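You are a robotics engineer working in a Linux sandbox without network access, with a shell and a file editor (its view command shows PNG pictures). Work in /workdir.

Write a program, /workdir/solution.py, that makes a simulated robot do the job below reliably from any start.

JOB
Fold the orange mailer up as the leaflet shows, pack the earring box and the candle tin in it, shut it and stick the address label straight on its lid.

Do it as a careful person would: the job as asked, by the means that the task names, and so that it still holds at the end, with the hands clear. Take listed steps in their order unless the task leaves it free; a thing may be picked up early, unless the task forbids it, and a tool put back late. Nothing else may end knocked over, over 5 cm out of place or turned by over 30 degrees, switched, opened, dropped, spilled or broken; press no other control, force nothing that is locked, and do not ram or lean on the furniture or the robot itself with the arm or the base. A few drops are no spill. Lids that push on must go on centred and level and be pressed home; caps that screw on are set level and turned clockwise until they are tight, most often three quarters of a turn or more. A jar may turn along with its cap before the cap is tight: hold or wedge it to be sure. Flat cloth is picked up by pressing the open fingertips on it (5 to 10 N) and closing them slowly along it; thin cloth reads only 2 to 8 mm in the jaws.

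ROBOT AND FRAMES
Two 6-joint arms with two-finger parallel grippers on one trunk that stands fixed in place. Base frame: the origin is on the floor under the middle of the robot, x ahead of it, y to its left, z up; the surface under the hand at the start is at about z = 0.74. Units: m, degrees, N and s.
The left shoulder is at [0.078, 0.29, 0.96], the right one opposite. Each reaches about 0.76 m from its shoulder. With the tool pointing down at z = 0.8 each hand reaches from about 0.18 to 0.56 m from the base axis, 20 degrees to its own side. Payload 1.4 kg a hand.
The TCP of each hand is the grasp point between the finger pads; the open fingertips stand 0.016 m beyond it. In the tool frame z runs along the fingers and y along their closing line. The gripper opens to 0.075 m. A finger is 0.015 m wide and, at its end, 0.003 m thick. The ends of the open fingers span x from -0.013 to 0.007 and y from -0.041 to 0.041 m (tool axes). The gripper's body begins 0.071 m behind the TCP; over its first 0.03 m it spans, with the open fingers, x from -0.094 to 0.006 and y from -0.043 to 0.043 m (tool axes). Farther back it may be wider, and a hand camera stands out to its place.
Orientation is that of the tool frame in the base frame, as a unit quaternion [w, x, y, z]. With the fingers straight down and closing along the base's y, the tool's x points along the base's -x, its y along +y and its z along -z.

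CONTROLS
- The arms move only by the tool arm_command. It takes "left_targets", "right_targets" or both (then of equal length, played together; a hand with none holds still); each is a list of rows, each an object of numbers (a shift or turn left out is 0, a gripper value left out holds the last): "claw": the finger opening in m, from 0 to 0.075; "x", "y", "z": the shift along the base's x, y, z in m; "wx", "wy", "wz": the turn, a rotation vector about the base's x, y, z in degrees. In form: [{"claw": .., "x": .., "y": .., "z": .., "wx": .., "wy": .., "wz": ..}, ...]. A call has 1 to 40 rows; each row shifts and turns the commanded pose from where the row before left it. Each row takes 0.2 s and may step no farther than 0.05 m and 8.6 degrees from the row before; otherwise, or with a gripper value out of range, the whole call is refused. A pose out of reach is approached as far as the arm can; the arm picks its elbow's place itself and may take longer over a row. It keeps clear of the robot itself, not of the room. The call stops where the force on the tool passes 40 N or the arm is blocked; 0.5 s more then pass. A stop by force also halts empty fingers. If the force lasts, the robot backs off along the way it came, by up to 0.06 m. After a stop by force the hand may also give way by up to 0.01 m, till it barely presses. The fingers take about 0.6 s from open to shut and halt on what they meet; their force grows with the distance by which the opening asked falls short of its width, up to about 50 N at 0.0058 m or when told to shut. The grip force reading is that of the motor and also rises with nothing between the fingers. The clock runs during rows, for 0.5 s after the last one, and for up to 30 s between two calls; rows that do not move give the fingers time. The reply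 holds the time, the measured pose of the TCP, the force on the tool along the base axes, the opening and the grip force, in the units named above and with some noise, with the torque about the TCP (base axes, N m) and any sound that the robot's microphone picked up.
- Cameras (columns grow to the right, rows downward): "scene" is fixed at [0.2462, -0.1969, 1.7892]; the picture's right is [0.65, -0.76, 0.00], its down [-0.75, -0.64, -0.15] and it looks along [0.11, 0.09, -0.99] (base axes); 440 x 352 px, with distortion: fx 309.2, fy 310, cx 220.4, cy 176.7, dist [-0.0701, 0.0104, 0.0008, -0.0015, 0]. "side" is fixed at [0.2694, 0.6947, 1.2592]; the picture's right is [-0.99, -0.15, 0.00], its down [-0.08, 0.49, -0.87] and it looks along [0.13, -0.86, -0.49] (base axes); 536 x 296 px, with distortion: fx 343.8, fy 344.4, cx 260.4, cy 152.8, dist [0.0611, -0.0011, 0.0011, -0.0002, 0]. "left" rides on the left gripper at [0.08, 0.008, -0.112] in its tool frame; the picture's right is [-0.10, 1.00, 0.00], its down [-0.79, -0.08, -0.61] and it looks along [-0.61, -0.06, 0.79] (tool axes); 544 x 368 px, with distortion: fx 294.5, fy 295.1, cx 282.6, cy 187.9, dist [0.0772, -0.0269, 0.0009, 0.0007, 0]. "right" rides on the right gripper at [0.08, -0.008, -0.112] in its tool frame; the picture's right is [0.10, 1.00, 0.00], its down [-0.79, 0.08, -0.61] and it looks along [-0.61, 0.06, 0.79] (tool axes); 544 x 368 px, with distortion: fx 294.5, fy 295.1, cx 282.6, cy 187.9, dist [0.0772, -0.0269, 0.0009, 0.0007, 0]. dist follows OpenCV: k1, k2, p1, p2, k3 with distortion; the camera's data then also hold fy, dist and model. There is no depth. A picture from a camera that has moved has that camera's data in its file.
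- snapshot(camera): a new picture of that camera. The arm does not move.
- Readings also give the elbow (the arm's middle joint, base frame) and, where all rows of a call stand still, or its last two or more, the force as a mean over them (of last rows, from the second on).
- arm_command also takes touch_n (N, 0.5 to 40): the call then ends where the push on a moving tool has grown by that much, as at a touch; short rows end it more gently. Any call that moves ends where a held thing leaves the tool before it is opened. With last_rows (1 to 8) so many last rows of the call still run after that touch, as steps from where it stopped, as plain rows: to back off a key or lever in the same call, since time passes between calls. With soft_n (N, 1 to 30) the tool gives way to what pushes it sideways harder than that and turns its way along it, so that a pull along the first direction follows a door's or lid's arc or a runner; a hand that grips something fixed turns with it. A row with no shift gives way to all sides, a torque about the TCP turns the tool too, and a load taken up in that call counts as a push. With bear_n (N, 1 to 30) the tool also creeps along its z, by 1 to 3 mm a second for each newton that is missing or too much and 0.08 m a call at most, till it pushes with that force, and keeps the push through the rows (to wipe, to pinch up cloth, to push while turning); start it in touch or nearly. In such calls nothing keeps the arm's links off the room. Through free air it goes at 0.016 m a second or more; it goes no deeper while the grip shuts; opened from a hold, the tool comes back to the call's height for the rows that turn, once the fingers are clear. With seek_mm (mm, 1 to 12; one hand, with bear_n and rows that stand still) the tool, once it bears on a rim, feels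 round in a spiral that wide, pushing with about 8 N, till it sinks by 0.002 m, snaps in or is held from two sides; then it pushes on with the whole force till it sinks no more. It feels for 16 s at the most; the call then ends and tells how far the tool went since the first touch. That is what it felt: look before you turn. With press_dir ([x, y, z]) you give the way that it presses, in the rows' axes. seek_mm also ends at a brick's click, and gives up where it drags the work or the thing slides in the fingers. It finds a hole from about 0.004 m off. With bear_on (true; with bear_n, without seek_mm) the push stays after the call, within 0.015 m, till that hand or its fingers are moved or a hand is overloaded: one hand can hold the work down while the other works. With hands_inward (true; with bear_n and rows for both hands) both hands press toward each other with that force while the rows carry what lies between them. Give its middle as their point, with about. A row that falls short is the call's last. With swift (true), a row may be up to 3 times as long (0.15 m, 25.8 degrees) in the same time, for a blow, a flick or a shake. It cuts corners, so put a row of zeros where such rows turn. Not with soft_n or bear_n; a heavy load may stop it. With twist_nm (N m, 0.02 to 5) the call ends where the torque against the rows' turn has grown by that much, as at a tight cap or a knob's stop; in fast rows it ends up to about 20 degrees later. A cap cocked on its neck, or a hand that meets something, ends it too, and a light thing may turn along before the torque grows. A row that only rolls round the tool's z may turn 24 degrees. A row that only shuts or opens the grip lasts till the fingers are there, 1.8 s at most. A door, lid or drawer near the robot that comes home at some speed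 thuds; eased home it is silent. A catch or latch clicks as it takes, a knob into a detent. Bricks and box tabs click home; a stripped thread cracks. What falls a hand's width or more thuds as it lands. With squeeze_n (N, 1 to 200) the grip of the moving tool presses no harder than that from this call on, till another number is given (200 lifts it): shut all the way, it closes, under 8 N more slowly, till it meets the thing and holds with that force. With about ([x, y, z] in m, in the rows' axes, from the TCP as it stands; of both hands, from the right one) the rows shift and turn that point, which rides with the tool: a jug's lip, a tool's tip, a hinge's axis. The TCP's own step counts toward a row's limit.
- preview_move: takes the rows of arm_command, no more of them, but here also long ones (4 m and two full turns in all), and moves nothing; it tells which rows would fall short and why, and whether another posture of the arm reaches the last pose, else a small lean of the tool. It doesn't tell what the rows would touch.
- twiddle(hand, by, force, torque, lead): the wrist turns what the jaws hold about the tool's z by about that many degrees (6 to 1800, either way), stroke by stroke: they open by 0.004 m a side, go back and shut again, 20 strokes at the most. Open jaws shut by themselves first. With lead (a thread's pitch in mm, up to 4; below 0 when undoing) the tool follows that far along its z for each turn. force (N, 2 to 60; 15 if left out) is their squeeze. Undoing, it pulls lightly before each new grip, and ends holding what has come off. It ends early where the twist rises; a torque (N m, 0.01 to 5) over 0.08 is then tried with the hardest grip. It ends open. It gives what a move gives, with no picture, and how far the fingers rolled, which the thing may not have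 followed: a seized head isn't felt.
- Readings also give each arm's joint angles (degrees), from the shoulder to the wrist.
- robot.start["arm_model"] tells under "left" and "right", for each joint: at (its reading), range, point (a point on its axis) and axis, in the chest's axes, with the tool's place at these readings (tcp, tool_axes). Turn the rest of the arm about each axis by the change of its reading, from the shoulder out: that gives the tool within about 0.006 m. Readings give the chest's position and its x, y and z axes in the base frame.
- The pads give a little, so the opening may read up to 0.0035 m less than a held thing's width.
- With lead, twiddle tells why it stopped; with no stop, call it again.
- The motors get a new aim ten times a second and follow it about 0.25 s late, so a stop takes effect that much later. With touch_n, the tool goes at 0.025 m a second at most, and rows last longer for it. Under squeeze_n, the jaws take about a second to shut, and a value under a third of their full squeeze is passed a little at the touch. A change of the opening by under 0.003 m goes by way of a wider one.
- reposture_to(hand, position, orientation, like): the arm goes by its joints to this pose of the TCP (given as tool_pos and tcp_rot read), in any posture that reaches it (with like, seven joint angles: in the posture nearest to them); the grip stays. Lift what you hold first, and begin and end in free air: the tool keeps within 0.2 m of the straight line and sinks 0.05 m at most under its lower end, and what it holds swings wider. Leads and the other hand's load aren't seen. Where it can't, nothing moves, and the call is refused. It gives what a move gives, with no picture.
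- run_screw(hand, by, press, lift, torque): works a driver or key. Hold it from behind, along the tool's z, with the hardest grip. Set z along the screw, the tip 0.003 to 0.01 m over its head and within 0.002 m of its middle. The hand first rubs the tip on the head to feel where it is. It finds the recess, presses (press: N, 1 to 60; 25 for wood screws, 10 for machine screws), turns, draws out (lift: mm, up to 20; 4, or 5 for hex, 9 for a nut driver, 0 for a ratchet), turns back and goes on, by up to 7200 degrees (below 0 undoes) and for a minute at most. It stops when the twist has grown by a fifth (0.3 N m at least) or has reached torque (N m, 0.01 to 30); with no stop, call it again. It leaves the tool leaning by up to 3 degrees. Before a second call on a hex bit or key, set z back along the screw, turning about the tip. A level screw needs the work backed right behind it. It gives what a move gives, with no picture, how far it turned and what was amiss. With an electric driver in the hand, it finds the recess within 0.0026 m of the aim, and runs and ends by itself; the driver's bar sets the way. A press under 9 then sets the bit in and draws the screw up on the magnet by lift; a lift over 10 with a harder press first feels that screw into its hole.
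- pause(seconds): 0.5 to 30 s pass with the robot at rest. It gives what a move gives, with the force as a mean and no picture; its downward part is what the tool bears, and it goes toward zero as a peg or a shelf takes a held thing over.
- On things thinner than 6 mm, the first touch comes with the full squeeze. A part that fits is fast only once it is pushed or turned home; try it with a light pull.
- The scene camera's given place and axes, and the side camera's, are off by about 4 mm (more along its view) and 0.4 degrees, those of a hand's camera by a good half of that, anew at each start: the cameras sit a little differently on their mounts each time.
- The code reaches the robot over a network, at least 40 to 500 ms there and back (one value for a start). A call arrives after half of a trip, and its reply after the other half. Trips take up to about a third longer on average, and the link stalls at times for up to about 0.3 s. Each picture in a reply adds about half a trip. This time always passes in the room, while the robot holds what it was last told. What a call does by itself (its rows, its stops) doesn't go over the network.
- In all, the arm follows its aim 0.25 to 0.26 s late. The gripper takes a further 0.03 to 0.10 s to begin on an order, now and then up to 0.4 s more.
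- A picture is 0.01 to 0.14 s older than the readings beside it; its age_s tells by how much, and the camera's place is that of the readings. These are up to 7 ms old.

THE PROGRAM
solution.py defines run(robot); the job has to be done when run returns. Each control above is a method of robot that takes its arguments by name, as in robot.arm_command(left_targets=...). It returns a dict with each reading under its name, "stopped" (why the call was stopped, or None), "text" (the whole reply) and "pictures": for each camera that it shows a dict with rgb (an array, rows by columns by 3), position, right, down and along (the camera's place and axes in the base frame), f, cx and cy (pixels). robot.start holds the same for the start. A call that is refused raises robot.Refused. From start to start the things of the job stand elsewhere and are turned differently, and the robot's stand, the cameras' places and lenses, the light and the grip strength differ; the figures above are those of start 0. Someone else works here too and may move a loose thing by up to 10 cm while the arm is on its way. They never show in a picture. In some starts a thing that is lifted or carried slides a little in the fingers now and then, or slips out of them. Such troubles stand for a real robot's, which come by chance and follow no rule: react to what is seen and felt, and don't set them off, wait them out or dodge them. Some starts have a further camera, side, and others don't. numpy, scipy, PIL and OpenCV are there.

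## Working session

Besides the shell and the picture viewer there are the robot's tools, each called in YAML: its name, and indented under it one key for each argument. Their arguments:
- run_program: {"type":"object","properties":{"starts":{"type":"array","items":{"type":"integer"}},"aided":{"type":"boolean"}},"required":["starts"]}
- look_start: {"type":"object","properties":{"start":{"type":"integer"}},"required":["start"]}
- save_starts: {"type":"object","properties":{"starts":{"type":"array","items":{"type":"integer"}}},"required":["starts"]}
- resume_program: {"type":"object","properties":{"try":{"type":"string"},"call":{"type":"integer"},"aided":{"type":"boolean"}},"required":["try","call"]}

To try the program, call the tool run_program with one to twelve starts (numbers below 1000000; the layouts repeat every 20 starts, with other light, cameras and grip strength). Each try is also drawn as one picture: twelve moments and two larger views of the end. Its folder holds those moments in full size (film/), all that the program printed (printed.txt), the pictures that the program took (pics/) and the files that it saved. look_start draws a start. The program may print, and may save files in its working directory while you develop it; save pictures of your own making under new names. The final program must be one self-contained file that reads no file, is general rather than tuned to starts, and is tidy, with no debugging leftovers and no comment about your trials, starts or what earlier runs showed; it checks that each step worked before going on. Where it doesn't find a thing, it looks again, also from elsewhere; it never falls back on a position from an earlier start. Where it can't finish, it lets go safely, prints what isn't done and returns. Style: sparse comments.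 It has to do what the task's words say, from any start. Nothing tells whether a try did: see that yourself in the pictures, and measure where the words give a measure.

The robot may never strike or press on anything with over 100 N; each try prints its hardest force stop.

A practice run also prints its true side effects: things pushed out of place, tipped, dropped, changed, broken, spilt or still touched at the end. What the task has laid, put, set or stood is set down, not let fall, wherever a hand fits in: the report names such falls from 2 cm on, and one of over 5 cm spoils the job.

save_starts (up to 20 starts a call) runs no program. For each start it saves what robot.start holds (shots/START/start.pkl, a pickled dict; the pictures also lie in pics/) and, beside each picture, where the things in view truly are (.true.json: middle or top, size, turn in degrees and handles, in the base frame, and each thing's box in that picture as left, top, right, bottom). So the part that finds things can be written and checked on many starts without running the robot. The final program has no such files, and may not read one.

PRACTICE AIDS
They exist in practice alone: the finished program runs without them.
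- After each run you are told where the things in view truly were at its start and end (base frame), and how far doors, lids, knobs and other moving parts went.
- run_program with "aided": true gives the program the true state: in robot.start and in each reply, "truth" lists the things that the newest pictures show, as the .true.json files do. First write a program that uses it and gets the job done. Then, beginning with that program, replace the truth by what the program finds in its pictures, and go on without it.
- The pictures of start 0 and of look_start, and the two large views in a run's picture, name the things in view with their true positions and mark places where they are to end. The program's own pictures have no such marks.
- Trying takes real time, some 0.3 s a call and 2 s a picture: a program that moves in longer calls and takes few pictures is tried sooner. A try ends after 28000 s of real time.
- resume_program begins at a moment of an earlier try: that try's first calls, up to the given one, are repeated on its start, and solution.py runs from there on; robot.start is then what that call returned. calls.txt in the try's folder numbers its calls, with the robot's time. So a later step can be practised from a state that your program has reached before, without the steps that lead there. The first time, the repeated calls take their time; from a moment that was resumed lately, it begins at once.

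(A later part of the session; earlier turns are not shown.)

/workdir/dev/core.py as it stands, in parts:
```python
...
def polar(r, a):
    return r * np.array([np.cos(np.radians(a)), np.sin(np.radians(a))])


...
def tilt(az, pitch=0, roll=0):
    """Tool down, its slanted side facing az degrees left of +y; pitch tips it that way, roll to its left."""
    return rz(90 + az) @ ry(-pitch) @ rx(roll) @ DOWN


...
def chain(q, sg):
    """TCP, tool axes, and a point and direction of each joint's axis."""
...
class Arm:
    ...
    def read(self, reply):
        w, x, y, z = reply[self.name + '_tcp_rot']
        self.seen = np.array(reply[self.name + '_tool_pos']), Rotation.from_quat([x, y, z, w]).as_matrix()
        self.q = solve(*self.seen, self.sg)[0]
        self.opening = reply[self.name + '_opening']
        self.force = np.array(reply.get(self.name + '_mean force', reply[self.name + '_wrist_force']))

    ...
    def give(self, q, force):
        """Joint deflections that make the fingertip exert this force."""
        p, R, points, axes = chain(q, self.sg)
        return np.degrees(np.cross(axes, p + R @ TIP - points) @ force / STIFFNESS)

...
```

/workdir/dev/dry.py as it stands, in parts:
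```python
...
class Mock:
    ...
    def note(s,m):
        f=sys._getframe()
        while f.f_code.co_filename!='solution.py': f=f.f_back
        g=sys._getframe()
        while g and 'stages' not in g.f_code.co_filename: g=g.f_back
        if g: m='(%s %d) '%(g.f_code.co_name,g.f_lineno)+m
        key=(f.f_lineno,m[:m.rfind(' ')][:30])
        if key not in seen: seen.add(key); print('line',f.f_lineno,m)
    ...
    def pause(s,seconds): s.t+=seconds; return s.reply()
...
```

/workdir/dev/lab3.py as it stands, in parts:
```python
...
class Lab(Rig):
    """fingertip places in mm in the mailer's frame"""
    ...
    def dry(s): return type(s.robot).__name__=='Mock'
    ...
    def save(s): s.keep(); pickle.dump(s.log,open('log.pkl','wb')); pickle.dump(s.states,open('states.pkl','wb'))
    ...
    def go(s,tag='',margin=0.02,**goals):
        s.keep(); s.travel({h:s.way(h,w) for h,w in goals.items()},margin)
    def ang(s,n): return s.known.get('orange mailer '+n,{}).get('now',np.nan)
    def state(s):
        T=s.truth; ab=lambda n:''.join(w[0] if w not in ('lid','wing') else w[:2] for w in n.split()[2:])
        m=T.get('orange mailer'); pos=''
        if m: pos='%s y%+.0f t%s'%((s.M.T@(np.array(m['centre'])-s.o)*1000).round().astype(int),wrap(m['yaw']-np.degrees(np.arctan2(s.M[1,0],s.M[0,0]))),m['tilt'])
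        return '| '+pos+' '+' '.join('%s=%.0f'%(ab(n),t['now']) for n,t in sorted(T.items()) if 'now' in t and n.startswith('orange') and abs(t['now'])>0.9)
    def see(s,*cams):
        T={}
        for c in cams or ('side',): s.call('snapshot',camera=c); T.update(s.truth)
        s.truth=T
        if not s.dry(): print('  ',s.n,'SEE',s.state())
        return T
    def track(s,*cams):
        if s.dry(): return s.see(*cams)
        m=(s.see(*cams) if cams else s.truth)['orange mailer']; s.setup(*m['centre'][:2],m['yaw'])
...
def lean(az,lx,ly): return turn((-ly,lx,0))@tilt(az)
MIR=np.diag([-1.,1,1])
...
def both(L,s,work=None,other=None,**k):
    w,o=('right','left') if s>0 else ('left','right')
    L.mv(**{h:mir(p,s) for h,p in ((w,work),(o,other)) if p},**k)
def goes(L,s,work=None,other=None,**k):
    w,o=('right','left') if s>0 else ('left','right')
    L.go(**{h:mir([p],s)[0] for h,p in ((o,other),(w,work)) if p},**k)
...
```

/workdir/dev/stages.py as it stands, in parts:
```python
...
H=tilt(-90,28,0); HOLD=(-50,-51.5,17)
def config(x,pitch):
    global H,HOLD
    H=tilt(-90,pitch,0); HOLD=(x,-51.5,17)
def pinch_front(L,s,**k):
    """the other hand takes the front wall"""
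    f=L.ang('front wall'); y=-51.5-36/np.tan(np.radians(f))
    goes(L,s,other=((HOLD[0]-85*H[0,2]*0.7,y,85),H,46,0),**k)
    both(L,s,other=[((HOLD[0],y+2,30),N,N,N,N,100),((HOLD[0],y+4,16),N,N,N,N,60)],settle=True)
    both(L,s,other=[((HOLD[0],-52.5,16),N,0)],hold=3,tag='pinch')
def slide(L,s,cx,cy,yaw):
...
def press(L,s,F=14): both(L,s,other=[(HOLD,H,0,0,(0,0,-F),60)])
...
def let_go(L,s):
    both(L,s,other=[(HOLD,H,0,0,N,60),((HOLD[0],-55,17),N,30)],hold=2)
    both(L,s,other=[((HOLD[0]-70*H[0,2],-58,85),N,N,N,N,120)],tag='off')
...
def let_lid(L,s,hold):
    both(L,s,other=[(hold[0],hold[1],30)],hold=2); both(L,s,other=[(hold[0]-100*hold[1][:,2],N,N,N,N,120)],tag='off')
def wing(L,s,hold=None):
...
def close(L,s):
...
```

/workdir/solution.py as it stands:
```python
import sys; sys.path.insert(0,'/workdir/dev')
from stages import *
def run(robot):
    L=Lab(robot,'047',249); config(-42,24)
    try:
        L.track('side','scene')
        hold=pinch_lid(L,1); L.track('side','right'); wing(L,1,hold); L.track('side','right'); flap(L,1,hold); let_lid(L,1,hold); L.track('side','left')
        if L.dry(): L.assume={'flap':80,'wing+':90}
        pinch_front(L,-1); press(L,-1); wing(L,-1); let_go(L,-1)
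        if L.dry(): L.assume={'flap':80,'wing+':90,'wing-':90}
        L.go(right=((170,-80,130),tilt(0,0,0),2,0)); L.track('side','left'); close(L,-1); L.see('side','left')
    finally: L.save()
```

View /workdir/runs/048_start17/film.png

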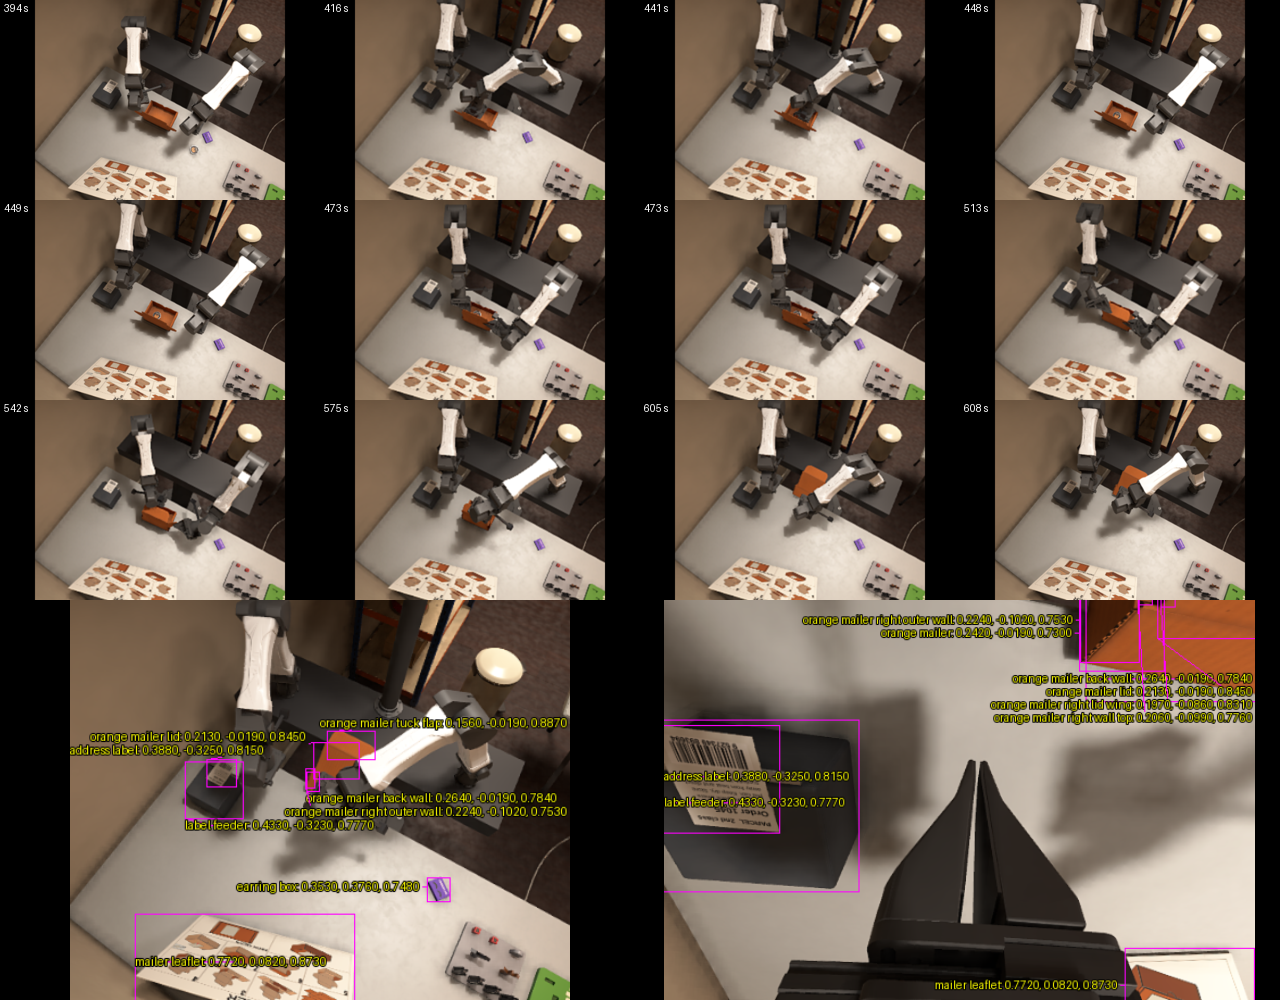

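```bash
cd /workdir; grep -n -A16 "upright" runs/046_start17/printed.txt | cut -c1-200; cat runs/046_start17/solution.py; ls runs/048_start17/film runs/048_start17/pics; sed -n 1,60p dev/dry.py
```

```text
29:255 upright l cmd [-42  53 120] at [-43.2  56.3 120.7] F [0 4 0] op 1.9 | [-1  1  2] y+1 t0 bw=84 lbe=89 lliwi=-1 low=90 lwt=93 li=5 rfe=89 riw=88 rliwi=-1 rwt=91 tf=-3
30-   257 SEE | [-1  1  2] y+1 t0 bw=84 lbe=89 liw=86 lliwi=-1 low=90 lwt=93 li=5 rfe=89 riw=88 rliwi=-1 rwt=91 tf=-3
31-  ! 258 None ['the right forearm leant on something, up to 6 N']
32-  ! 259 None ['the right forearm leant on something, up to 5 N']
33-263 45 l cmd [-42  53 120] at [-40.5  49.3 122.4] F [-2  0 -1] op 2.4 
34-263 45 r cmd [102  35 110] at [101.5  40.8 111.6] F [ 3  5 -2] op 2.3 | [ 1 -8  3] y-2 t1 bw=85 lbe=89 lwt=93 li=5 rbe=89 riw=88 rliwi=20 row=90 rwt=91 tf=-1
35-264 90 l cmd [-42  53 120] at [-39.   43.9 120.8] F [-4  1  1] op 2.4 
36-264 90 r cmd [ 79  27 110] at [ 84.7  42.6 113.9] F [ 5  5 -1] op 2.3 | [  0 -14   2] y-2 t0 bw=86 lbe=89 lwt=93 li=4 rbe=89 riw=88 rliwi=26 row=90 rwt=91 tf=-1
37-265 125 l cmd [-42  53 120] at [-42.1  42.9 120.8] F [-5  0  1] op 2.1 
38-265 125 r cmd [ 57  29 110] at [ 67.4  54.7 118.8] F [ 6  4 -2] op 2.4 | [ -3 -14   2] y-2 t0 bw=86 lbe=89 liw=86 low=90 lwt=93 li=4 rbe=89 rliwi=40 rwt=91 tf=-1
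39-266 158 l cmd [-42  53 120] at [-44.5  42.3 120.4] F [-5  0  2] op 2.1 
40-266 158 r cmd [ 41  43 110] at [ 59.4  71.4 122.8] F [8 0 3] op 2.6 | [ -5 -15   2] y-1 t0 bw=86 lbe=89 liw=86 low=90 lwt=93 li=4 rbe=89 rliwi=49 rwt=91 tf=-1
41-268 rest l cmd [-42  53 120] at [-40.5  43.  120.6] F [ 1 -1  0] op 2.1 
42-268 rest r cmd [140   0 130] at [141.9  -1.1 126.7] F [ 0  0 -2] op 2.5 | [  2 -17   2] y-1 t0 bw=86 lbe=89 liw=86 low=90 lwt=93 li=3 rliwi=26 row=90 rwt=91 tf=-1
43-   270 SEE | [  2 -17   2] y-1 t0 bw=86 lbe=89 liw=86 low=90 lwt=93 li=3 rliwi=26 row=90 rwt=91 tf=-1
44-276 25 l cmd [-42  53 120] at [-43.1  57.9 121.5] F [-1  0 -2] op 2.1 
45-276 25 r cmd [ 25  42 197] at [ 25.2  39.5 196.1] F [2 5 2] op 2.2 | [0 5 2] y-1 t0 bw=87 fw=90 lbe=89 liw=86 low=90 lwt=93 li=6 rliwi=26 rwt=91 tf=16
import sys; sys.path.insert(0,'/workdir/dev')
from stages import *
def run(robot):
    L=Lab(robot,'045',195); s=-1; config(-42,24)
    try:
        let_go(L,-1); L.go(right=((150,-40,110),tilt(-45,0,0),4,0)); seat(L,-1); L.go(left=((-190,-40,110),tilt(0,0,0),4,0)); seat(L,1)
        L.go(right=((200,-80,130),tilt(0,0,0),2,0)); L.track('side','scene')
        pack(L,'candle tin',27,-90); a=wrap(L.known['earring box']['yaw']-np.degrees(np.arctan2(L.M[1,0],L.M[0,0]))); print(a,L.known['earring box'])
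        pack(L,'earring box',-29,(a-90+90)%180-90)
        L.go(left=((-200,-40,130),tilt(0,0,0),2,0)); L.track('side','scene')
        s=1; hold=pinch_lid(L,s); L.track('side','right'); wing(L,s,hold); L.track('side','right'); flap(L,s,hold); let_lid(L,s,hold); L.see('side','left')
    finally: L.save()
runs/048_start17/film:
00_394s.png
01_416s.png
02_441s.png
03_448s.png
04_449s.png
05_473s.png
06_473s.png
07_513s.png
08_542s.png
09_575s.png
10_605s.png
11_608s.png

runs/048_start17/pics:
295_scene.json
295_scene.png
296_side.json
296_side.png
297_scene.json
297_scene.png
303_side.json
303_side.png
304_right.json
304_right.png
317_side.json
317_side.png
318_right.json
318_right.png
330_side.json
330_side.png
331_left.json
331_left.png
356_side.json
356_side.png
357_left.json
357_left.png
379_side.json
379_side.png
380_left.json
380_left.png
"""dry.py: runs ../solution.py against an ideal mock, from the state that its Lab(robot,'RUN',N) names"""
import sys,re,os,time; from lab3 import *
src=open('/workdir/solution.py').read(); run,n=re.search(r"Lab\(robot,'(\d+)',(\d+)\)",src).groups(); n=int(n)
st=pickle.loads(pickle.load(open(glob.glob('/workdir/runs/%s_*/states.pkl'%run)[0],'rb'))[n])
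class Mock:
    dry=1
    def __init__(s):
        s.a=st['arms']; s.P={h:[*a.sent,a.claw] for h,a in s.a.items()}; s.t=0; s.rows=0; s.start=s.reply(); s.worst=1
    def reply(s):
        r={'stopped':None,'text':'','truth':list({**st.get('known',{}),**st['truth']}.values())}
        for h,(p,R,c) in s.P.items():
            x,y,z,w=Rotation.from_matrix(R).as_quat(); r.update({h+'_tool_pos':p,h+'_tcp_rot':[w,x,y,z],h+'_opening':c,h+'_wrist_force':[0,0,0],h+'_gripper_force':0})
        return r
    def arm_command(s,**k):
        for i in range(len(k.get('left_targets') or k['right_targets'])):
            s.t+=0.2; B={}
            for h in HANDS:
                if h+'_targets' in k:
                    r=k[h+'_targets'][i]; p,R,c=s.P[h]; s.P[h]=[p+[r['x'],r['y'],r['z']],turn([r['wx'],r['wy'],r['wz']])@R,r['claw']]
                q,room=solve(*s.P[h][:2],SIDE[h]); B[h]=spheres(q+s.a[h].offset,SIDE[h],s.P[h][2])
                if room<1: s.note('LIMIT %s %s'%(h,q.round()))
                hi=B[h][0][:,2]>0.80
                if gap((B[h][0][hi],B[h][1][hi]),[np.array(v) for v in zip(*TRUNK)])<0: s.note('TRUNK? %s'%h)
                g=gap((B[h][0]+[0,0,1],B[h][1]),[np.eye(3)[None],np.array([[0.42,-0.323,1.778]]),np.array([[0.072,0.06,0.04]])])
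                if g<0.005: s.note('PRINTER %s %.0f'%(h,1000*g))
            f=sys._getframe()
            while 'L' not in f.f_locals: f=f.f_back
            L=f.f_locals['L']; pb=[np.array(v) for v in zip(*panel_boxes(fold({**L.angles(),**getattr(L,'assume',{})},L.M,L.o*1000)))]
            for h in HANDS:
                g=gap((B[h][0][22:],B[h][1][22:]),pb)
                if g<0.003: s.note('PALM %s %.0f'%(h,1000*g))
            if apart(*B.values())<0.01: s.note('ARMS %.0f'%(1000*apart(*B.values())))
        s.t+=0.7; return s.reply()
    def note(s,m):
        f=sys._getframe()
        while f.f_code.co_filename!='solution.py': f=f.f_back
        g=sys._getframe()
        while g and 'stages' not in g.f_code.co_filename: g=g.f_back
        if g: m='(%s %d) '%(g.f_code.co_name,g.f_lineno)+m
        key=(f.f_lineno,m[:m.rfind(' ')][:30])
        if key not in seen: seen.add(key); print('line',f.f_lineno,m)
    def snapshot(s,**k): return {'stopped':None,'text':'','truth':s.reply()['truth']}
    def reposture_to(s,**k): return s.reply()
    def pause(s,seconds): s.t+=seconds; return s.reply()
seen=set(); os.chdir('/tmp'); g={}; exec(compile(src,'solution.py','exec'),g); m=Mock(); t0=time.time(); g['run'](m); print('dry ok: %.0f s robot, %.0f s cpu'%(m.t,time.time()-t0))
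```

```bash
cd /workdir; sed -n 44,60p runs/046_start17/printed.txt | cut -c1-200; cat dev/m.py; python dev/m.py 048 side,left 1 3 0 9
```

```text
276 25 l cmd [-42  53 120] at [-43.1  57.9 121.5] F [-1  0 -2] op 2.1 
276 25 r cmd [ 25  42 197] at [ 25.2  39.5 196.1] F [2 5 2] op 2.2 | [0 5 2] y-1 t0 bw=87 fw=90 lbe=89 liw=86 low=90 lwt=93 li=6 rliwi=26 rwt=91 tf=16
277 70 l cmd [-42  53 120] at [-40.6  53.6 120.8] F [-1  3 -1] op 2.1 
277 70 r cmd [ 25  17 177] at [ 24.4  23.6 185.3] F [1 5 4] op 2.5 | [0 4 2] y-1 t0 bw=88 fw=90 lbe=89 liw=86 low=90 lwt=93 li=6 rliwi=26 rwt=91 tf=38
278 110 l cmd [-42  53 120] at [-40.3  51.9 120.2] F [0 0 0] op 2.1 
278 110 r cmd [ 25  13 150] at [ 23.9  20.  156.8] F [0 3 4] op 2.1 | [0 3 1] y-1 t0 bw=88 lbe=89 liw=86 low=90 lwt=93 li=5 riw=89 rliwi=26 rwt=91 tf=93
279 140 l cmd [-42  53 120] at [-40.3  52.  120.3] F [ 0  5 -1] op 2.1 
279 140 r cmd [ 25  23 131] at [ 23.4  29.8 139.2] F [ 4 -4  9] op 2.1 | [1 1 3] y+1 t2 bw=88 lbe=89 liw=86 low=90 lwt=93 li=6 riw=89 rliwi=26 rwt=91 tf=133
280 158 l cmd [-42  53 120] at [-43.7  58.2 119.7] F [0 5 0] op 2.1 
280 158 r cmd [ 25  32 123] at [ 19.6  40.5 140. ] F [ 3 -7  9] op 2.0 | [-2  2 12] y+3 t11 bw=88 lbe=89 liw=86 low=90 lwt=93 li=14 riw=89 rliwi=30 rwt=91 tf=133
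| [-2  2 11] y+3 t9 bw=88 lbe=89 liw=86 low=90 lwt=93 li=12 riw=89 rliwi=26 rwt=91 tf=133
282 rest l cmd [-42  53 120] at [-43.6  53.  121.3] F [ 0  1 -1] op 2.1 
282 rest r cmd [120   0 200] at [121.9  -2.7 199.2] F [-1 -2 -1] op 2.3 | [-2  1  2] y+1 t0 bw=88 fw=90 lbe=89 liw=86 low=90 lwt=93 li=2 rliwi=26 rwt=91 tf=79
284 off l cmd [-119   53  184] at [-118.3   49.6  180.8] F [-1  2 -2] op 30.1 | [-2  1  1] y+1 t0 lbe=89 liw=86 low=90 lwt=93 li=1 riw=89 rliwi=26 row=90 rwt=91 tf=79
   286 SEE | [-2  1  1] y+1 t0 lbe=89 liw=86 low=90 lwt=93 li=1 riw=89 rliwi=26 row=90 rwt=91 tf=79
#!/usr/bin/env python3
"""m.py RUN cam[,cam] [scale] [cols] [first] [last] [crop x0,y0,x1,y1]: montage of a run's pictures into v/a.png"""
import sys,os; from tools import *
run=sorted(glob.glob('/workdir/runs/%s*'%sys.argv[1]))[-1] if sys.argv[1]!='-' else sorted(glob.glob('/workdir/runs/*'),key=os.path.getmtime)[-1]
cams=sys.argv[2].split(','); A=sys.argv[3:]+[None]*6
fs=sorted(f for c in cams for f in glob.glob(f'{run}/pics/*_{c}.png') if not f.endswith(f'000_{c}.png'))
fs=fs[int(A[2]) if A[2] else None:int(A[3]) if A[3] and A[3]!='e' else None]
ims=[]
for f in fs:
    im=np.array(Image.open(f).convert('RGB'))
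    if 'left' in f or 'right' in f: im=im[::-1,::-1]
    elif A[4]: x0,y0,x1,y1=map(int,A[4].split(',')); im=im[y0:y1,x0:x1]
    sc=float(A[0] or 1); im=cv2.resize(np.ascontiguousarray(im),None,fx=sc,fy=sc,interpolation=cv2.INTER_CUBIC if sc>1 else cv2.INTER_AREA)
    cv2.putText(im,os.path.basename(f)[:-4],(4,14),0,0.5,(0,255,0),1); ims.append(im)
montage(ims,int(A[1] or 3),'/workdir/v/a.png'); print(run,len(ims))
/workdir/runs/048_start17 9
```

View /workdir/v/a.png

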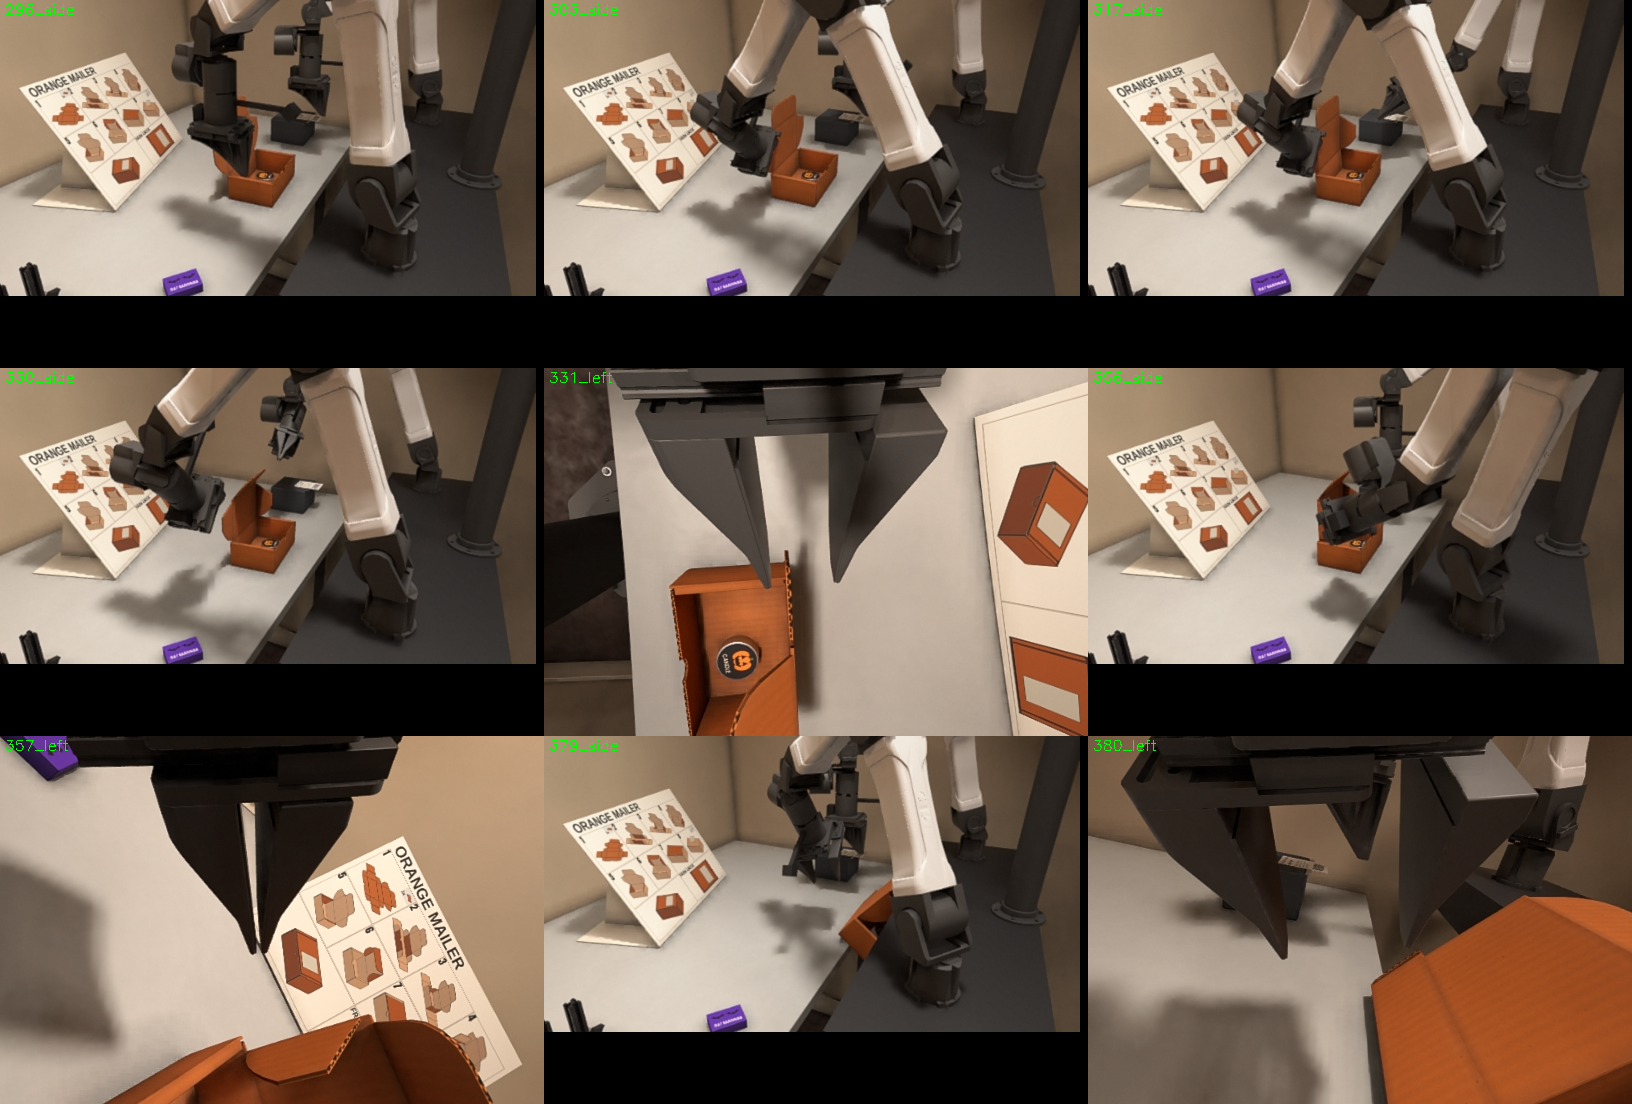

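```bash
cd /workdir
cat >> dev/stages.py <<'E'
def crank(L,s,pt,normal,Rf,F0,chunks,hold=None,react=None,start=None):
    """pt(e): tip place, normal(e): push direction; the force adapts to the lag"""
    h='right' if s>0 else 'left'; a=L.arms[h]; F=F0; m=lambda v:MIR@v if s<0 else v
    for es in chunks:
        both(L,s,work=[(pt(e),Rf(e),2,0,F*normal(e),70) for e in es],other=hold and [(*hold,0,0,react(F*normal(e)),70) for e in es],tag=es[-1])
        e=es[-1]; n=L.M@m(normal(e)); q=a.aim
        c=1000*(Way(*[0*n,np.eye(3),0]).p*0+chain(q+a.give(q,n),a.sg)[0]+chain(q+a.give(q,n),a.sg)[1]@TIP-chain(q,a.sg)[0]-chain(q,a.sg)[1]@TIP)@n
        lag=(L.o+L.M@m(np.array(pt(e)))/1000-a.tip())@n*1000
        load=(F+lag/c); lag+=0.2*c*load
        F=float(np.clip(F+0.7*lag/c,0.7*F0,1.4*F0))
        if not L.dry(): print('     c %.1f lag %.1f load %.1f F %.1f'%(c,lag,load,F))
def flap2(L,s,hold):
    k=(-20,45,90,125,155)
    pt=lambda e:np.r_[25,np.array([53,160])+polar(43,90+e)+polar(5,e)]
    Rf=lambda e:lean(np.interp(e,k,(-70,-70,-70,-60,-60)),np.interp(e,k,(60,55,45,45,45)),np.interp(e,k,(5,0,-5,-25,-38)))
    nf=lambda e:np.r_[0,polar(1,180+e)]
    goes(L,s,work=((110,85,240),Rf(-20),2,0)); both(L,s,work=[(pt(-16),Rf(-16),2,0,N,80)],settle='right' if s>0 else 'left')
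    crank(L,s,pt,nf,Rf,8.5,((0,12),(30,),(48,),(66,),(84,),(102,),(120,),(136,)),hold,lambda f:-f*[0,1,0])
    L.pause(15); print(L.state())
    both(L,s,work=[(pt(e),Rf(e),2,0,N,80) for e in (125,100,70)]+[((120,0,200),N,N,N,N,150)],other=[(*hold,0,0,N,80)],tag='rest')
E
cat > solution.py <<'E'
import sys; sys.path.insert(0,'/workdir/dev')
from stages import *
def run(robot):
    L=Lab(robot,'048',271); config(-42,24)
    try:
        hold=((-42,53,120),tilt(90,-50,0))
        flap2(L,1,hold); let_lid(L,1,hold); L.track('side','left')
        if L.dry(): L.assume={'flap':80,'wing+':90}
        elif L.ang('tuck flap')<70: return
        pinch_front(L,-1); press(L,-1); wing(L,-1); let_go(L,-1)
        if L.dry(): L.assume={'flap':80,'wing+':90,'wing-':90}
        L.go(right=((170,-80,130),tilt(0,0,0),2,0)); L.track('side','left'); close(L,-1); L.see('side','left')
    finally: L.save()
E
cd dev; python dry.py | grep -v REACH
```

```text
line 7 (flap2 172) PALM left -4
line 7 (crank 160) PALM left 1
line 7 (crank 160) LIMIT left [ 10.  31. 112.  10.  46. 117.]
| [0 0 2] y+0 t0 bw=85 fw=90 lbe=89 lfe=89 liw=86 low=90 lwt=93 li=5 rbe=89 rfe=89 riw=89 rliwi=103 row=90 rwt=91
line 7 (flap2 175) PALM left -4
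line 7 (let_lid 128) PALM left -4
line 10 (pinch_front 10) PALM right -1
line 10 (press 17) PALM right -4
line 10 (wing 135) PALM right -13
line 10 (wing 136) PALM right -13
line 10 (wing 137) PALM right -13
line 10 (wing 137) PALM left 0
| [0 0 2] y+0 t0 bw=85 fw=90 lbe=89 lfe=89 liw=86 low=90 lwt=93 li=5 rbe=89 rfe=89 riw=89 rliwi=103 row=90 rwt=91
line 10 (wing 139) PALM right -13
line 10 (let_go 94) PALM right -4
line 12 (close 153) PALM left -1
line 12 (close 154) PALM left -10
| [0 0 2] y+0 t0 bw=85 fw=90 lbe=89 lfe=89 liw=86 low=90 lwt=93 li=5 rbe=89 rfe=89 riw=89 rliwi=103 row=90 rwt=91
line 12 (close 155) PALM left -14
dry ok: 126 s robot, 1 s cpu
```

resume_program:
  try: "048_start17"
  call: 271
  aided: true

```text
start 17: the program ran to its end; ended at 525 s after 19 calls; force stops 0; side effects: none; picture: runs/049_start17/film.png
truly, at the start (base frame, m): orange mailer middle [0.376, -0.01, 0.741], turned -97.0 degrees; earring box middle [0.351, 0.301, 0.748], turned -130.0 degrees; orange mailer inside top [0.38, -0.011, 0.743], turned -97.0 degrees; candle tin middle [0.451, 0.268, 0.748], turned -139.0 degrees; address label middle [0.388, -0.325, 0.815], turned -88.0 degrees; orange mailer right front ear middle [0.285, -0.102, 0.741], turned to -0.0 degrees (shut 90.0, open 0.0); orange mailer front wall middle [0.296, 0.0, 0.741], turned to 0.0 degrees (shut 90.0, open 0.0); orange mailer right outer wall middle [0.362, -0.122, 0.741], turned to -0.0 degrees (shut 90.0, open 0.0); orange mailer right wall top middle [0.358, -0.154, 0.741], turned to -0.0 degrees (shut 90.0, open 0.0); orange mailer right inner wall middle [0.354, -0.185, 0.741], turned to -0.0 degrees (shut 90.0, open 0.0); orange mailer left inner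 wall middle [0.398, 0.165, 0.741], turned to -0.0 degrees (shut 90.0, open 0.0); orange mailer left wall top middle [0.394, 0.134, 0.741], turned to -0.0 degrees (shut 90.0, open 0.0); orange mailer left front ear middle [0.31, 0.101, 0.741], turned to -0.0 degrees (shut 90.0, open 0.0); orange mailer left outer wall middle [0.39, 0.102, 0.741], turned to -0.0 degrees (shut 90.0, open 0.0); orange mailer right back ear middle [0.442, -0.121, 0.741], turned to 0.0 degrees (shut 90.0, open 0.0); orange mailer back wall middle [0.456, -0.02, 0.741], turned to -0.0 degrees (shut 90.0, open 0.0)
truly, at the end (base frame, m): orange mailer middle [0.393, 0.009, 0.741], turned -83.0 degrees; earring box middle [0.353, 0.376, 0.748], turned -129.0 degrees; orange mailer inside top [0.396, 0.01, 0.743], turned -83.0 degrees; candle tin middle [0.389, -0.012, 0.751], turned -79.0 degrees; address label middle [0.388, -0.325, 0.815], turned -88.0 degrees; orange mailer left lid wing middle [0.435, 0.108, 0.85], turned to -0.4 degrees (shut 90.0, open 0.0); orange mailer right lid wing middle [0.434, -0.054, 0.85], turned to 103.1 degrees (shut 90.0, open 0.0); orange mailer tuck flap middle [0.424, 0.013, 0.909], turned to 68.9 degrees (shut 90.0, open 0.0); orange mailer left wall top middle [0.383, 0.089, 0.799], turned to 93.1 degrees (shut 90.0, open 0.0); orange mailer lid middle [0.446, 0.016, 0.849], turned to 1.0 degrees (shut 90.0, open 0.0); orange mailer right wall top middle [0.402, -0.07, 0.799], turned to 90.7 degrees (shut 90.0, open 0.0); orange mailer left back ear middle [0.413, 0.092, 0.77], turned to 89.4 degrees (shut 90.0, open 0.0); orange mailer left outer wall middle [0.382, 0.092, 0.771], turned to 89.5 degrees (shut 90.0, open 0.0); orange mailer left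 inner wall middle [0.383, 0.085, 0.771], turned to 86.2 degrees (shut 90.0, open 0.0); orange mailer right outer wall middle [0.403, -0.074, 0.771], turned to 89.5 degrees (shut 90.0, open 0.0); orange mailer left front ear middle [0.354, 0.085, 0.769], turned to 89.4 degrees (shut 90.0, open 0.0)
truly, parts that move: orange mailer right front ear turns from 90 (shut) to 0 (open) degrees: -0 at the start, -0 to 89.4 on the way, 89.4 at the end; orange mailer front wall turns from 90 (shut) to 0 (open) degrees: 0 at the start, 0 to 90 on the way, 89.6 at the end; orange mailer right outer wall turns from 90 (shut) to 0 (open) degrees: -0 at the start, -0 to 89.5 on the way, 89.5 at the end; orange mailer right wall top turns from 90 (shut) to 0 (open) degrees: -0 at the start, -0 to 90.8 on the way, 90.7 at the end; orange mailer right inner wall turns from 90 (shut) to 0 (open) degrees: -0 at the start, -0 to 88.6 on the way, 88.6 at the end; orange mailer left inner wall turns from 90 (shut) to 0 (open) degrees: -0 at the start, -0 to 86.2 on the way, 86.2 at the end; orange mailer left wall top turns from 90 (shut) to 0 (open) degrees: -0 at the start, -0 to 93.2 on the way, 93.1 at the end; orange mailer left front ear turns from 90 (shut) to 0 (open) degrees: -0 at the start, -0 to 89.4 on the way, 89.4 at the end
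cmd [ 25  24 192] at [ 22.9  22.9 182.2] F [0 8 2] op 2.0 | [2 8 2] y-1 t0 bw=88 fw=90 liw=86 low=90 lwt=93 li=6 rbe=89 rliwi=103 rwt=91 tf=48
     c 4.8 lag -2.7 load 6.2 F 7.6
  REACH left [-42  53 120] [ 12.  31. 116.  13.  43. 117.] 1.3
280 66 l cmd [-42  53 120] at [-40.2  56.9 120.4] F [-1 -1 -2] op 2.0 
280 66 r cmd [ 25  16 182] at [ 24.5  13.3 172.7] F [0 3 3] op 2.1 | [2 7 2] y-1 t0 bw=88 fw=90 liw=86 low=90 lwt=93 li=6 riw=89 rliwi=103 rwt=91 tf=68
     c 5.1 lag -3.7 load 5.7 F 7.1
  REACH left [-42  53 120] [ 12.  31. 116.  13.  43. 117.] 1.3
281 84 l cmd [-42  53 120] at [-39.7  55.8 120.4] F [ 0  3 -1] op 2.0 
281 84 r cmd [ 25  11 169] at [ 27.5   1.1 151. ] F [0 3 2] op 2.4 | [3 6 2] y+0 t0 bw=88 liw=86 low=90 lwt=93 li=5 riw=89 rliwi=103 row=90 rwt=91 tf=98
     c 4.8 lag -16.5 load 3.0 F 5.9
  REACH left [-42  53 120] [ 12.  31. 116.  13.  43. 117.] 1.3
282 102 l cmd [-42  53 120] at [-39.2  54.6 120.1] F [1 1 0] op 2.0 
282 102 r cmd [ 25  10 156] at [ 28.    4.3 141.2] F [0 3 1] op 2.6 | [4 6 2] y+0 t0 bw=88 liw=86 low=90 lwt=93 li=4 riw=89 rliwi=103 row=90 rwt=91 tf=110
     c 4.1 lag -11.1 load 2.7 F 5.9
  REACH left [-42  53 120] [ 12.  31. 116.  13.  43. 117.] 1.3
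283 120 l cmd [-42  53 120] at [-39.4  53.4 119.7] F [0 0 0] op 2.0 
283 120 r cmd [ 25  13 143] at [ 27.8   7.1 135.2] F [ 3 -1  4] op 2.6 | [4 6 2] y+0 t0 bw=88 liw=86 low=90 lwt=93 li=4 riw=89 rliwi=103 row=90 rwt=91 tf=116
     c 3.2 lag -0.3 load 4.9 F 5.9
  REACH left [-42  53 120] [ 12.  31. 116.  13.  43. 117.] 1.3
284 136 l cmd [-42  53 120] at [-40.2  55.  119.3] F [-2  4  0] op 2.0 
284 136 r cmd [ 25  20 133] at [ 18.9  25.  143.2] F [ 1 -1  6] op 2.1 | [3 6 3] y+1 t2 bw=88 liw=86 low=90 lwt=93 li=6 riw=89 rliwi=103 row=90 rwt=91 tf=116
     c 2.7 lag 7.3 load 7.3 F 7.9
| [3 7 2] y+1 t0 bw=88 liw=86 low=90 lwt=93 li=4 riw=89 rliwi=103 row=90 rwt=91 tf=116
  REACH left [-42  53 120] [ 12.  31. 116.  13.  43. 117.] 1.3
286 rest l cmd [-42  53 120] at [-40.6  55.1 119.6] F [0 1 0] op 2.0 
286 rest r cmd [120   0 200] at [119.7  -0.8 202.2] F [-1  2 -2] op 2.4 | [3 7 2] y+1 t0 bw=88 fw=90 liw=86 low=90 lwt=93 li=4 rbe=89 rliwi=103 rwt=91 tf=69
  REACH left [-42  53 120] [ 12.  31. 116.  13.  43. 117.] 1.3
288 off l cmd [-119   53  184] at [-119.5   54.7  181.5] F [ 0  0 -2] op 30.0 | [3 7 1] y+1 t0 liw=86 low=90 lwt=93 li=1 rfe=89 riw=89 rliwi=103 row=90 rwt=91 tf=69
   290 SEE | [3 7 1] y+1 t0 liw=86 low=90 lwt=93 li=1 rfe=89 riw=89 rliwi=103 row=90 rwt=91 tf=69
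```

```bash
cd /workdir; grep -v REACH runs/049_start17/printed.txt | grep -v "l cmd \[-42  53" | cut -c1-200 | sed 's/lwt=9. //; s/rwt=9. //; s/row=90 //; s/low=90 //; s/liw=8. //; s/riw=8. //; s/r[fb]e=89 //g' | head -42
```

```text
277 12 r cmd [ 25  49 203] at [ 21.8  44.5 198.5] F [1 9 0] op 2.0 | [ 3 15  4] y-1 t3 bw=85 fw=90 li=7 rliwi=103 tf=19
     c 3.2 lag -1.0 load 6.8 F 8.3
278 30 r cmd [ 25  36 200] at [ 22.3  32.8 190.7] F [0 9 1] op 2.0 | [ 1 13  3] y-1 t1 bw=87 fw=90 li=6 rliwi=103 tf=33
     c 4.0 lag -1.9 load 6.5 F 8.0
279 48 r cmd [ 25  24 192] at [ 22.9  22.9 182.2] F [0 8 2] op 2.0 | [2 8 2] y-1 t0 bw=88 fw=90 li=6 rliwi=103 tf=48
     c 4.8 lag -2.7 load 6.2 F 7.6
280 66 r cmd [ 25  16 182] at [ 24.5  13.3 172.7] F [0 3 3] op 2.1 | [2 7 2] y-1 t0 bw=88 fw=90 li=6 rliwi=103 tf=68
     c 5.1 lag -3.7 load 5.7 F 7.1
281 84 r cmd [ 25  11 169] at [ 27.5   1.1 151. ] F [0 3 2] op 2.4 | [3 6 2] y+0 t0 bw=88 li=5 rliwi=103 tf=98
     c 4.8 lag -16.5 load 3.0 F 5.9
282 102 r cmd [ 25  10 156] at [ 28.    4.3 141.2] F [0 3 1] op 2.6 | [4 6 2] y+0 t0 bw=88 li=4 rliwi=103 tf=110
     c 4.1 lag -11.1 load 2.7 F 5.9
283 120 r cmd [ 25  13 143] at [ 27.8   7.1 135.2] F [ 3 -1  4] op 2.6 | [4 6 2] y+0 t0 bw=88 li=4 rliwi=103 tf=116
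     c 3.2 lag -0.3 load 4.9 F 5.9
284 136 r cmd [ 25  20 133] at [ 18.9  25.  143.2] F [ 1 -1  6] op 2.1 | [3 6 3] y+1 t2 bw=88 li=6 rliwi=103 tf=116
     c 2.7 lag 7.3 load 7.3 F 7.9
| [3 7 2] y+1 t0 bw=88 li=4 rliwi=103 tf=116
286 rest r cmd [120   0 200] at [119.7  -0.8 202.2] F [-1  2 -2] op 2.4 | [3 7 2] y+1 t0 bw=88 fw=90 li=4 rliwi=103 tf=69
288 off l cmd [-119   53  184] at [-119.5   54.7  181.5] F [ 0  0 -2] op 30.0 | [3 7 1] y+1 t0 li=1 rliwi=103 tf=69
   290 SEE | [3 7 1] y+1 t0 li=1 rliwi=103 tf=69
```

```bash
cd /workdir
cat > dev/pr.sh <<'E'
#!/bin/bash
# pr.sh [RUN] : condensed printed.txt
d=$(ls -d /workdir/runs/${1:-*}* | sort | tail -1); grep -v REACH $d/printed.txt | cut -c1-220 | sed 's/[lr]wt=9. //g; s/[lr]ow=\(90\|89\) //g; s/[lr]iw=8. //g; s/[rl][fb]e=\(89\|90\) //g; s/fw=\(89\|90\) //'
E
chmod +x dev/pr.sh
cat > solution.py <<'E'
import sys; sys.path.insert(0,'/workdir/dev')
from stages import *
def run(robot):
    L=Lab(robot,'049',290); config(-42,24)
    try:
        pinch_front(L,-1); press(L,-1); wing(L,-1); let_go(L,-1)
        if L.dry(): L.assume={'wing+':103,'wing-':103}
        L.go(right=((170,-80,130),tilt(0,0,0),2,0)); L.track('side','left'); close(L,-1); L.see('side','left')
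    finally: L.save()
E
cd dev; python dry.py | grep -v REACH
```

```text
line 6 (pinch_front 10) PALM right -0
line 6 (press 17) PALM right 1
line 6 (wing 135) PALM right -23
line 6 (wing 136) PALM right -23
line 6 (wing 137) PALM right -23
line 6 (wing 137) PALM left -2
| [0 0 1] y+0 t0 bw=88 fw=90 lbe=89 lfe=89 liw=86 low=90 lwt=93 li=1 rbe=89 rfe=89 riw=89 rliwi=103 row=90 rwt=91 tf=69
line 6 (wing 139) PALM right -23
line 6 (let_go 94) PALM right -15
line 8 (close 151) PALM left -1
line 8 (close 153) PALM left 2
line 8 (close 154) PALM left -6
| [0 0 1] y+0 t0 bw=88 fw=90 lbe=89 lfe=89 liw=86 low=90 lwt=93 li=1 rbe=89 rfe=89 riw=89 rliwi=103 row=90 rwt=91 tf=69
line 8 (close 155) PALM left -12
dry ok: 85 s robot, 1 s cpu
```

```bash
cd /workdir; python - <<'E'
s=open('dev/stages.py').read()
s=s.replace("""def config(x,pitch):
    global H,HOLD
    H=tilt(-90,pitch,0); HOLD=(x,-51.5,17)""","""def config(x,pitch,z=17):
    global H,HOLD
    H=tilt(-90,pitch,0); HOLD=(x,-51.5,z)""")
s=s.replace("""    goes(L,s,other=((HOLD[0]-85*H[0,2]*0.7,y,85),H,46,0),**k)
    both(L,s,other=[((HOLD[0],y+2,30),N,N,N,N,100),((HOLD[0],y+4,16),N,N,N,N,60)],settle=True)
    both(L,s,other=[((HOLD[0],-52.5,16),N,0)],hold=3,tag='pinch')""","""    z=HOLD[2]-1; goes(L,s,other=((HOLD[0]-(85-z)*H[0,2]*0.85,y,85),H,46,0),**k)
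    both(L,s,other=[((HOLD[0],y+2,z+14),N,N,N,N,100),((HOLD[0],y+4,z),N,N,N,N,60)],settle=True)
    both(L,s,other=[((HOLD[0],-52.5,z),N,0)],hold=3,tag='pinch')""")
s=s.replace("((HOLD[0],-55,17),N,30)],hold=2)","((HOLD[0],-55,HOLD[2]),N,30)],hold=2)")
open('dev/stages.py','w').write(s)
E
sed -i 's/config(-42,24)/config(-45,36,30)/' solution.py; cd dev; python dry.py | grep -v REACH
```

```text
line 6 (pinch_front 10) PALM right 1
line 6 (press 17) PALM right 2
line 6 (wing 135) PALM right -7
line 6 (wing 136) PALM right -7
line 6 (wing 137) PALM right -7
line 6 (wing 137) PALM left -2
| [0 0 1] y+0 t0 bw=88 fw=90 lbe=89 lfe=89 liw=86 low=90 lwt=93 li=1 rbe=89 rfe=89 riw=89 rliwi=103 row=90 rwt=91 tf=69
line 6 (wing 139) PALM right -7
line 6 (let_go 94) PALM right -3
line 8 (close 151) PALM left -1
line 8 (close 153) PALM left 2
line 8 (close 154) PALM left -6
| [0 0 1] y+0 t0 bw=88 fw=90 lbe=89 lfe=89 liw=86 low=90 lwt=93 li=1 rbe=89 rfe=89 riw=89 rliwi=103 row=90 rwt=91 tf=69
line 8 (close 155) PALM left -12
dry ok: 85 s robot, 1 s cpu
```

```bash
cd /workdir/dev; python - <<'E'
s=open('dry.py').read()
s=s.replace("""                if g<0.003: s.note('PALM %s %.0f'%(h,1000*g))""","""                if g<0.003:
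                    D=np.linalg.norm(np.maximum(np.abs((B[h][0][22:]-pb[1][:,None])@pb[0])-pb[2][:,None],0),axis=2)-B[h][1][22:]; i,j=np.unravel_index(D.argmin(),D.shape)
                    s.note('PALM %s %s s%d %.0f'%(h[0],list(PANELS)[i],j,1000*g))""")
s=s.replace("[:30])","[:44])")
open('dry.py','w').write(s)
E
python dry.py | grep -v REACH
```

```text
line 6 (pinch_front 10) PALM r flap s23 1
line 6 (press 17) PALM r flap s23 2
line 6 (wing 135) PALM r flap s23 -7
line 6 (wing 136) PALM r flap s23 -7
line 6 (wing 137) PALM r flap s23 -7
line 6 (wing 137) PALM l flap s10 -2
| [0 0 1] y+0 t0 bw=88 fw=90 lbe=89 lfe=89 liw=86 low=90 lwt=93 li=1 rbe=89 rfe=89 riw=89 rliwi=103 row=90 rwt=91 tf=69
line 6 (wing 139) PALM r flap s23 -7
line 6 (let_go 94) PALM r flap s23 -3
line 8 (close 151) PALM l flap s10 -1
line 8 (close 151) PALM l flap s11 0
line 8 (close 153) PALM l flap s2 2
line 8 (close 154) PALM l wing- s11 -6
line 8 (close 154) PALM l flap s13 -13
| [0 0 1] y+0 t0 bw=88 fw=90 lbe=89 lfe=89 liw=86 low=90 lwt=93 li=1 rbe=89 rfe=89 riw=89 rliwi=103 row=90 rwt=91 tf=69
line 8 (close 155) PALM l flap s12 -12
line 8 (close 155) PALM l flap s2 -17
line 8 (close 155) PALM l flap s5 -16
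line 8 (close 155) PALM l flap s8 -15
line 8 (close 155) PALM l flap s11 -11
dry ok: 85 s robot, 1 s cpu
```

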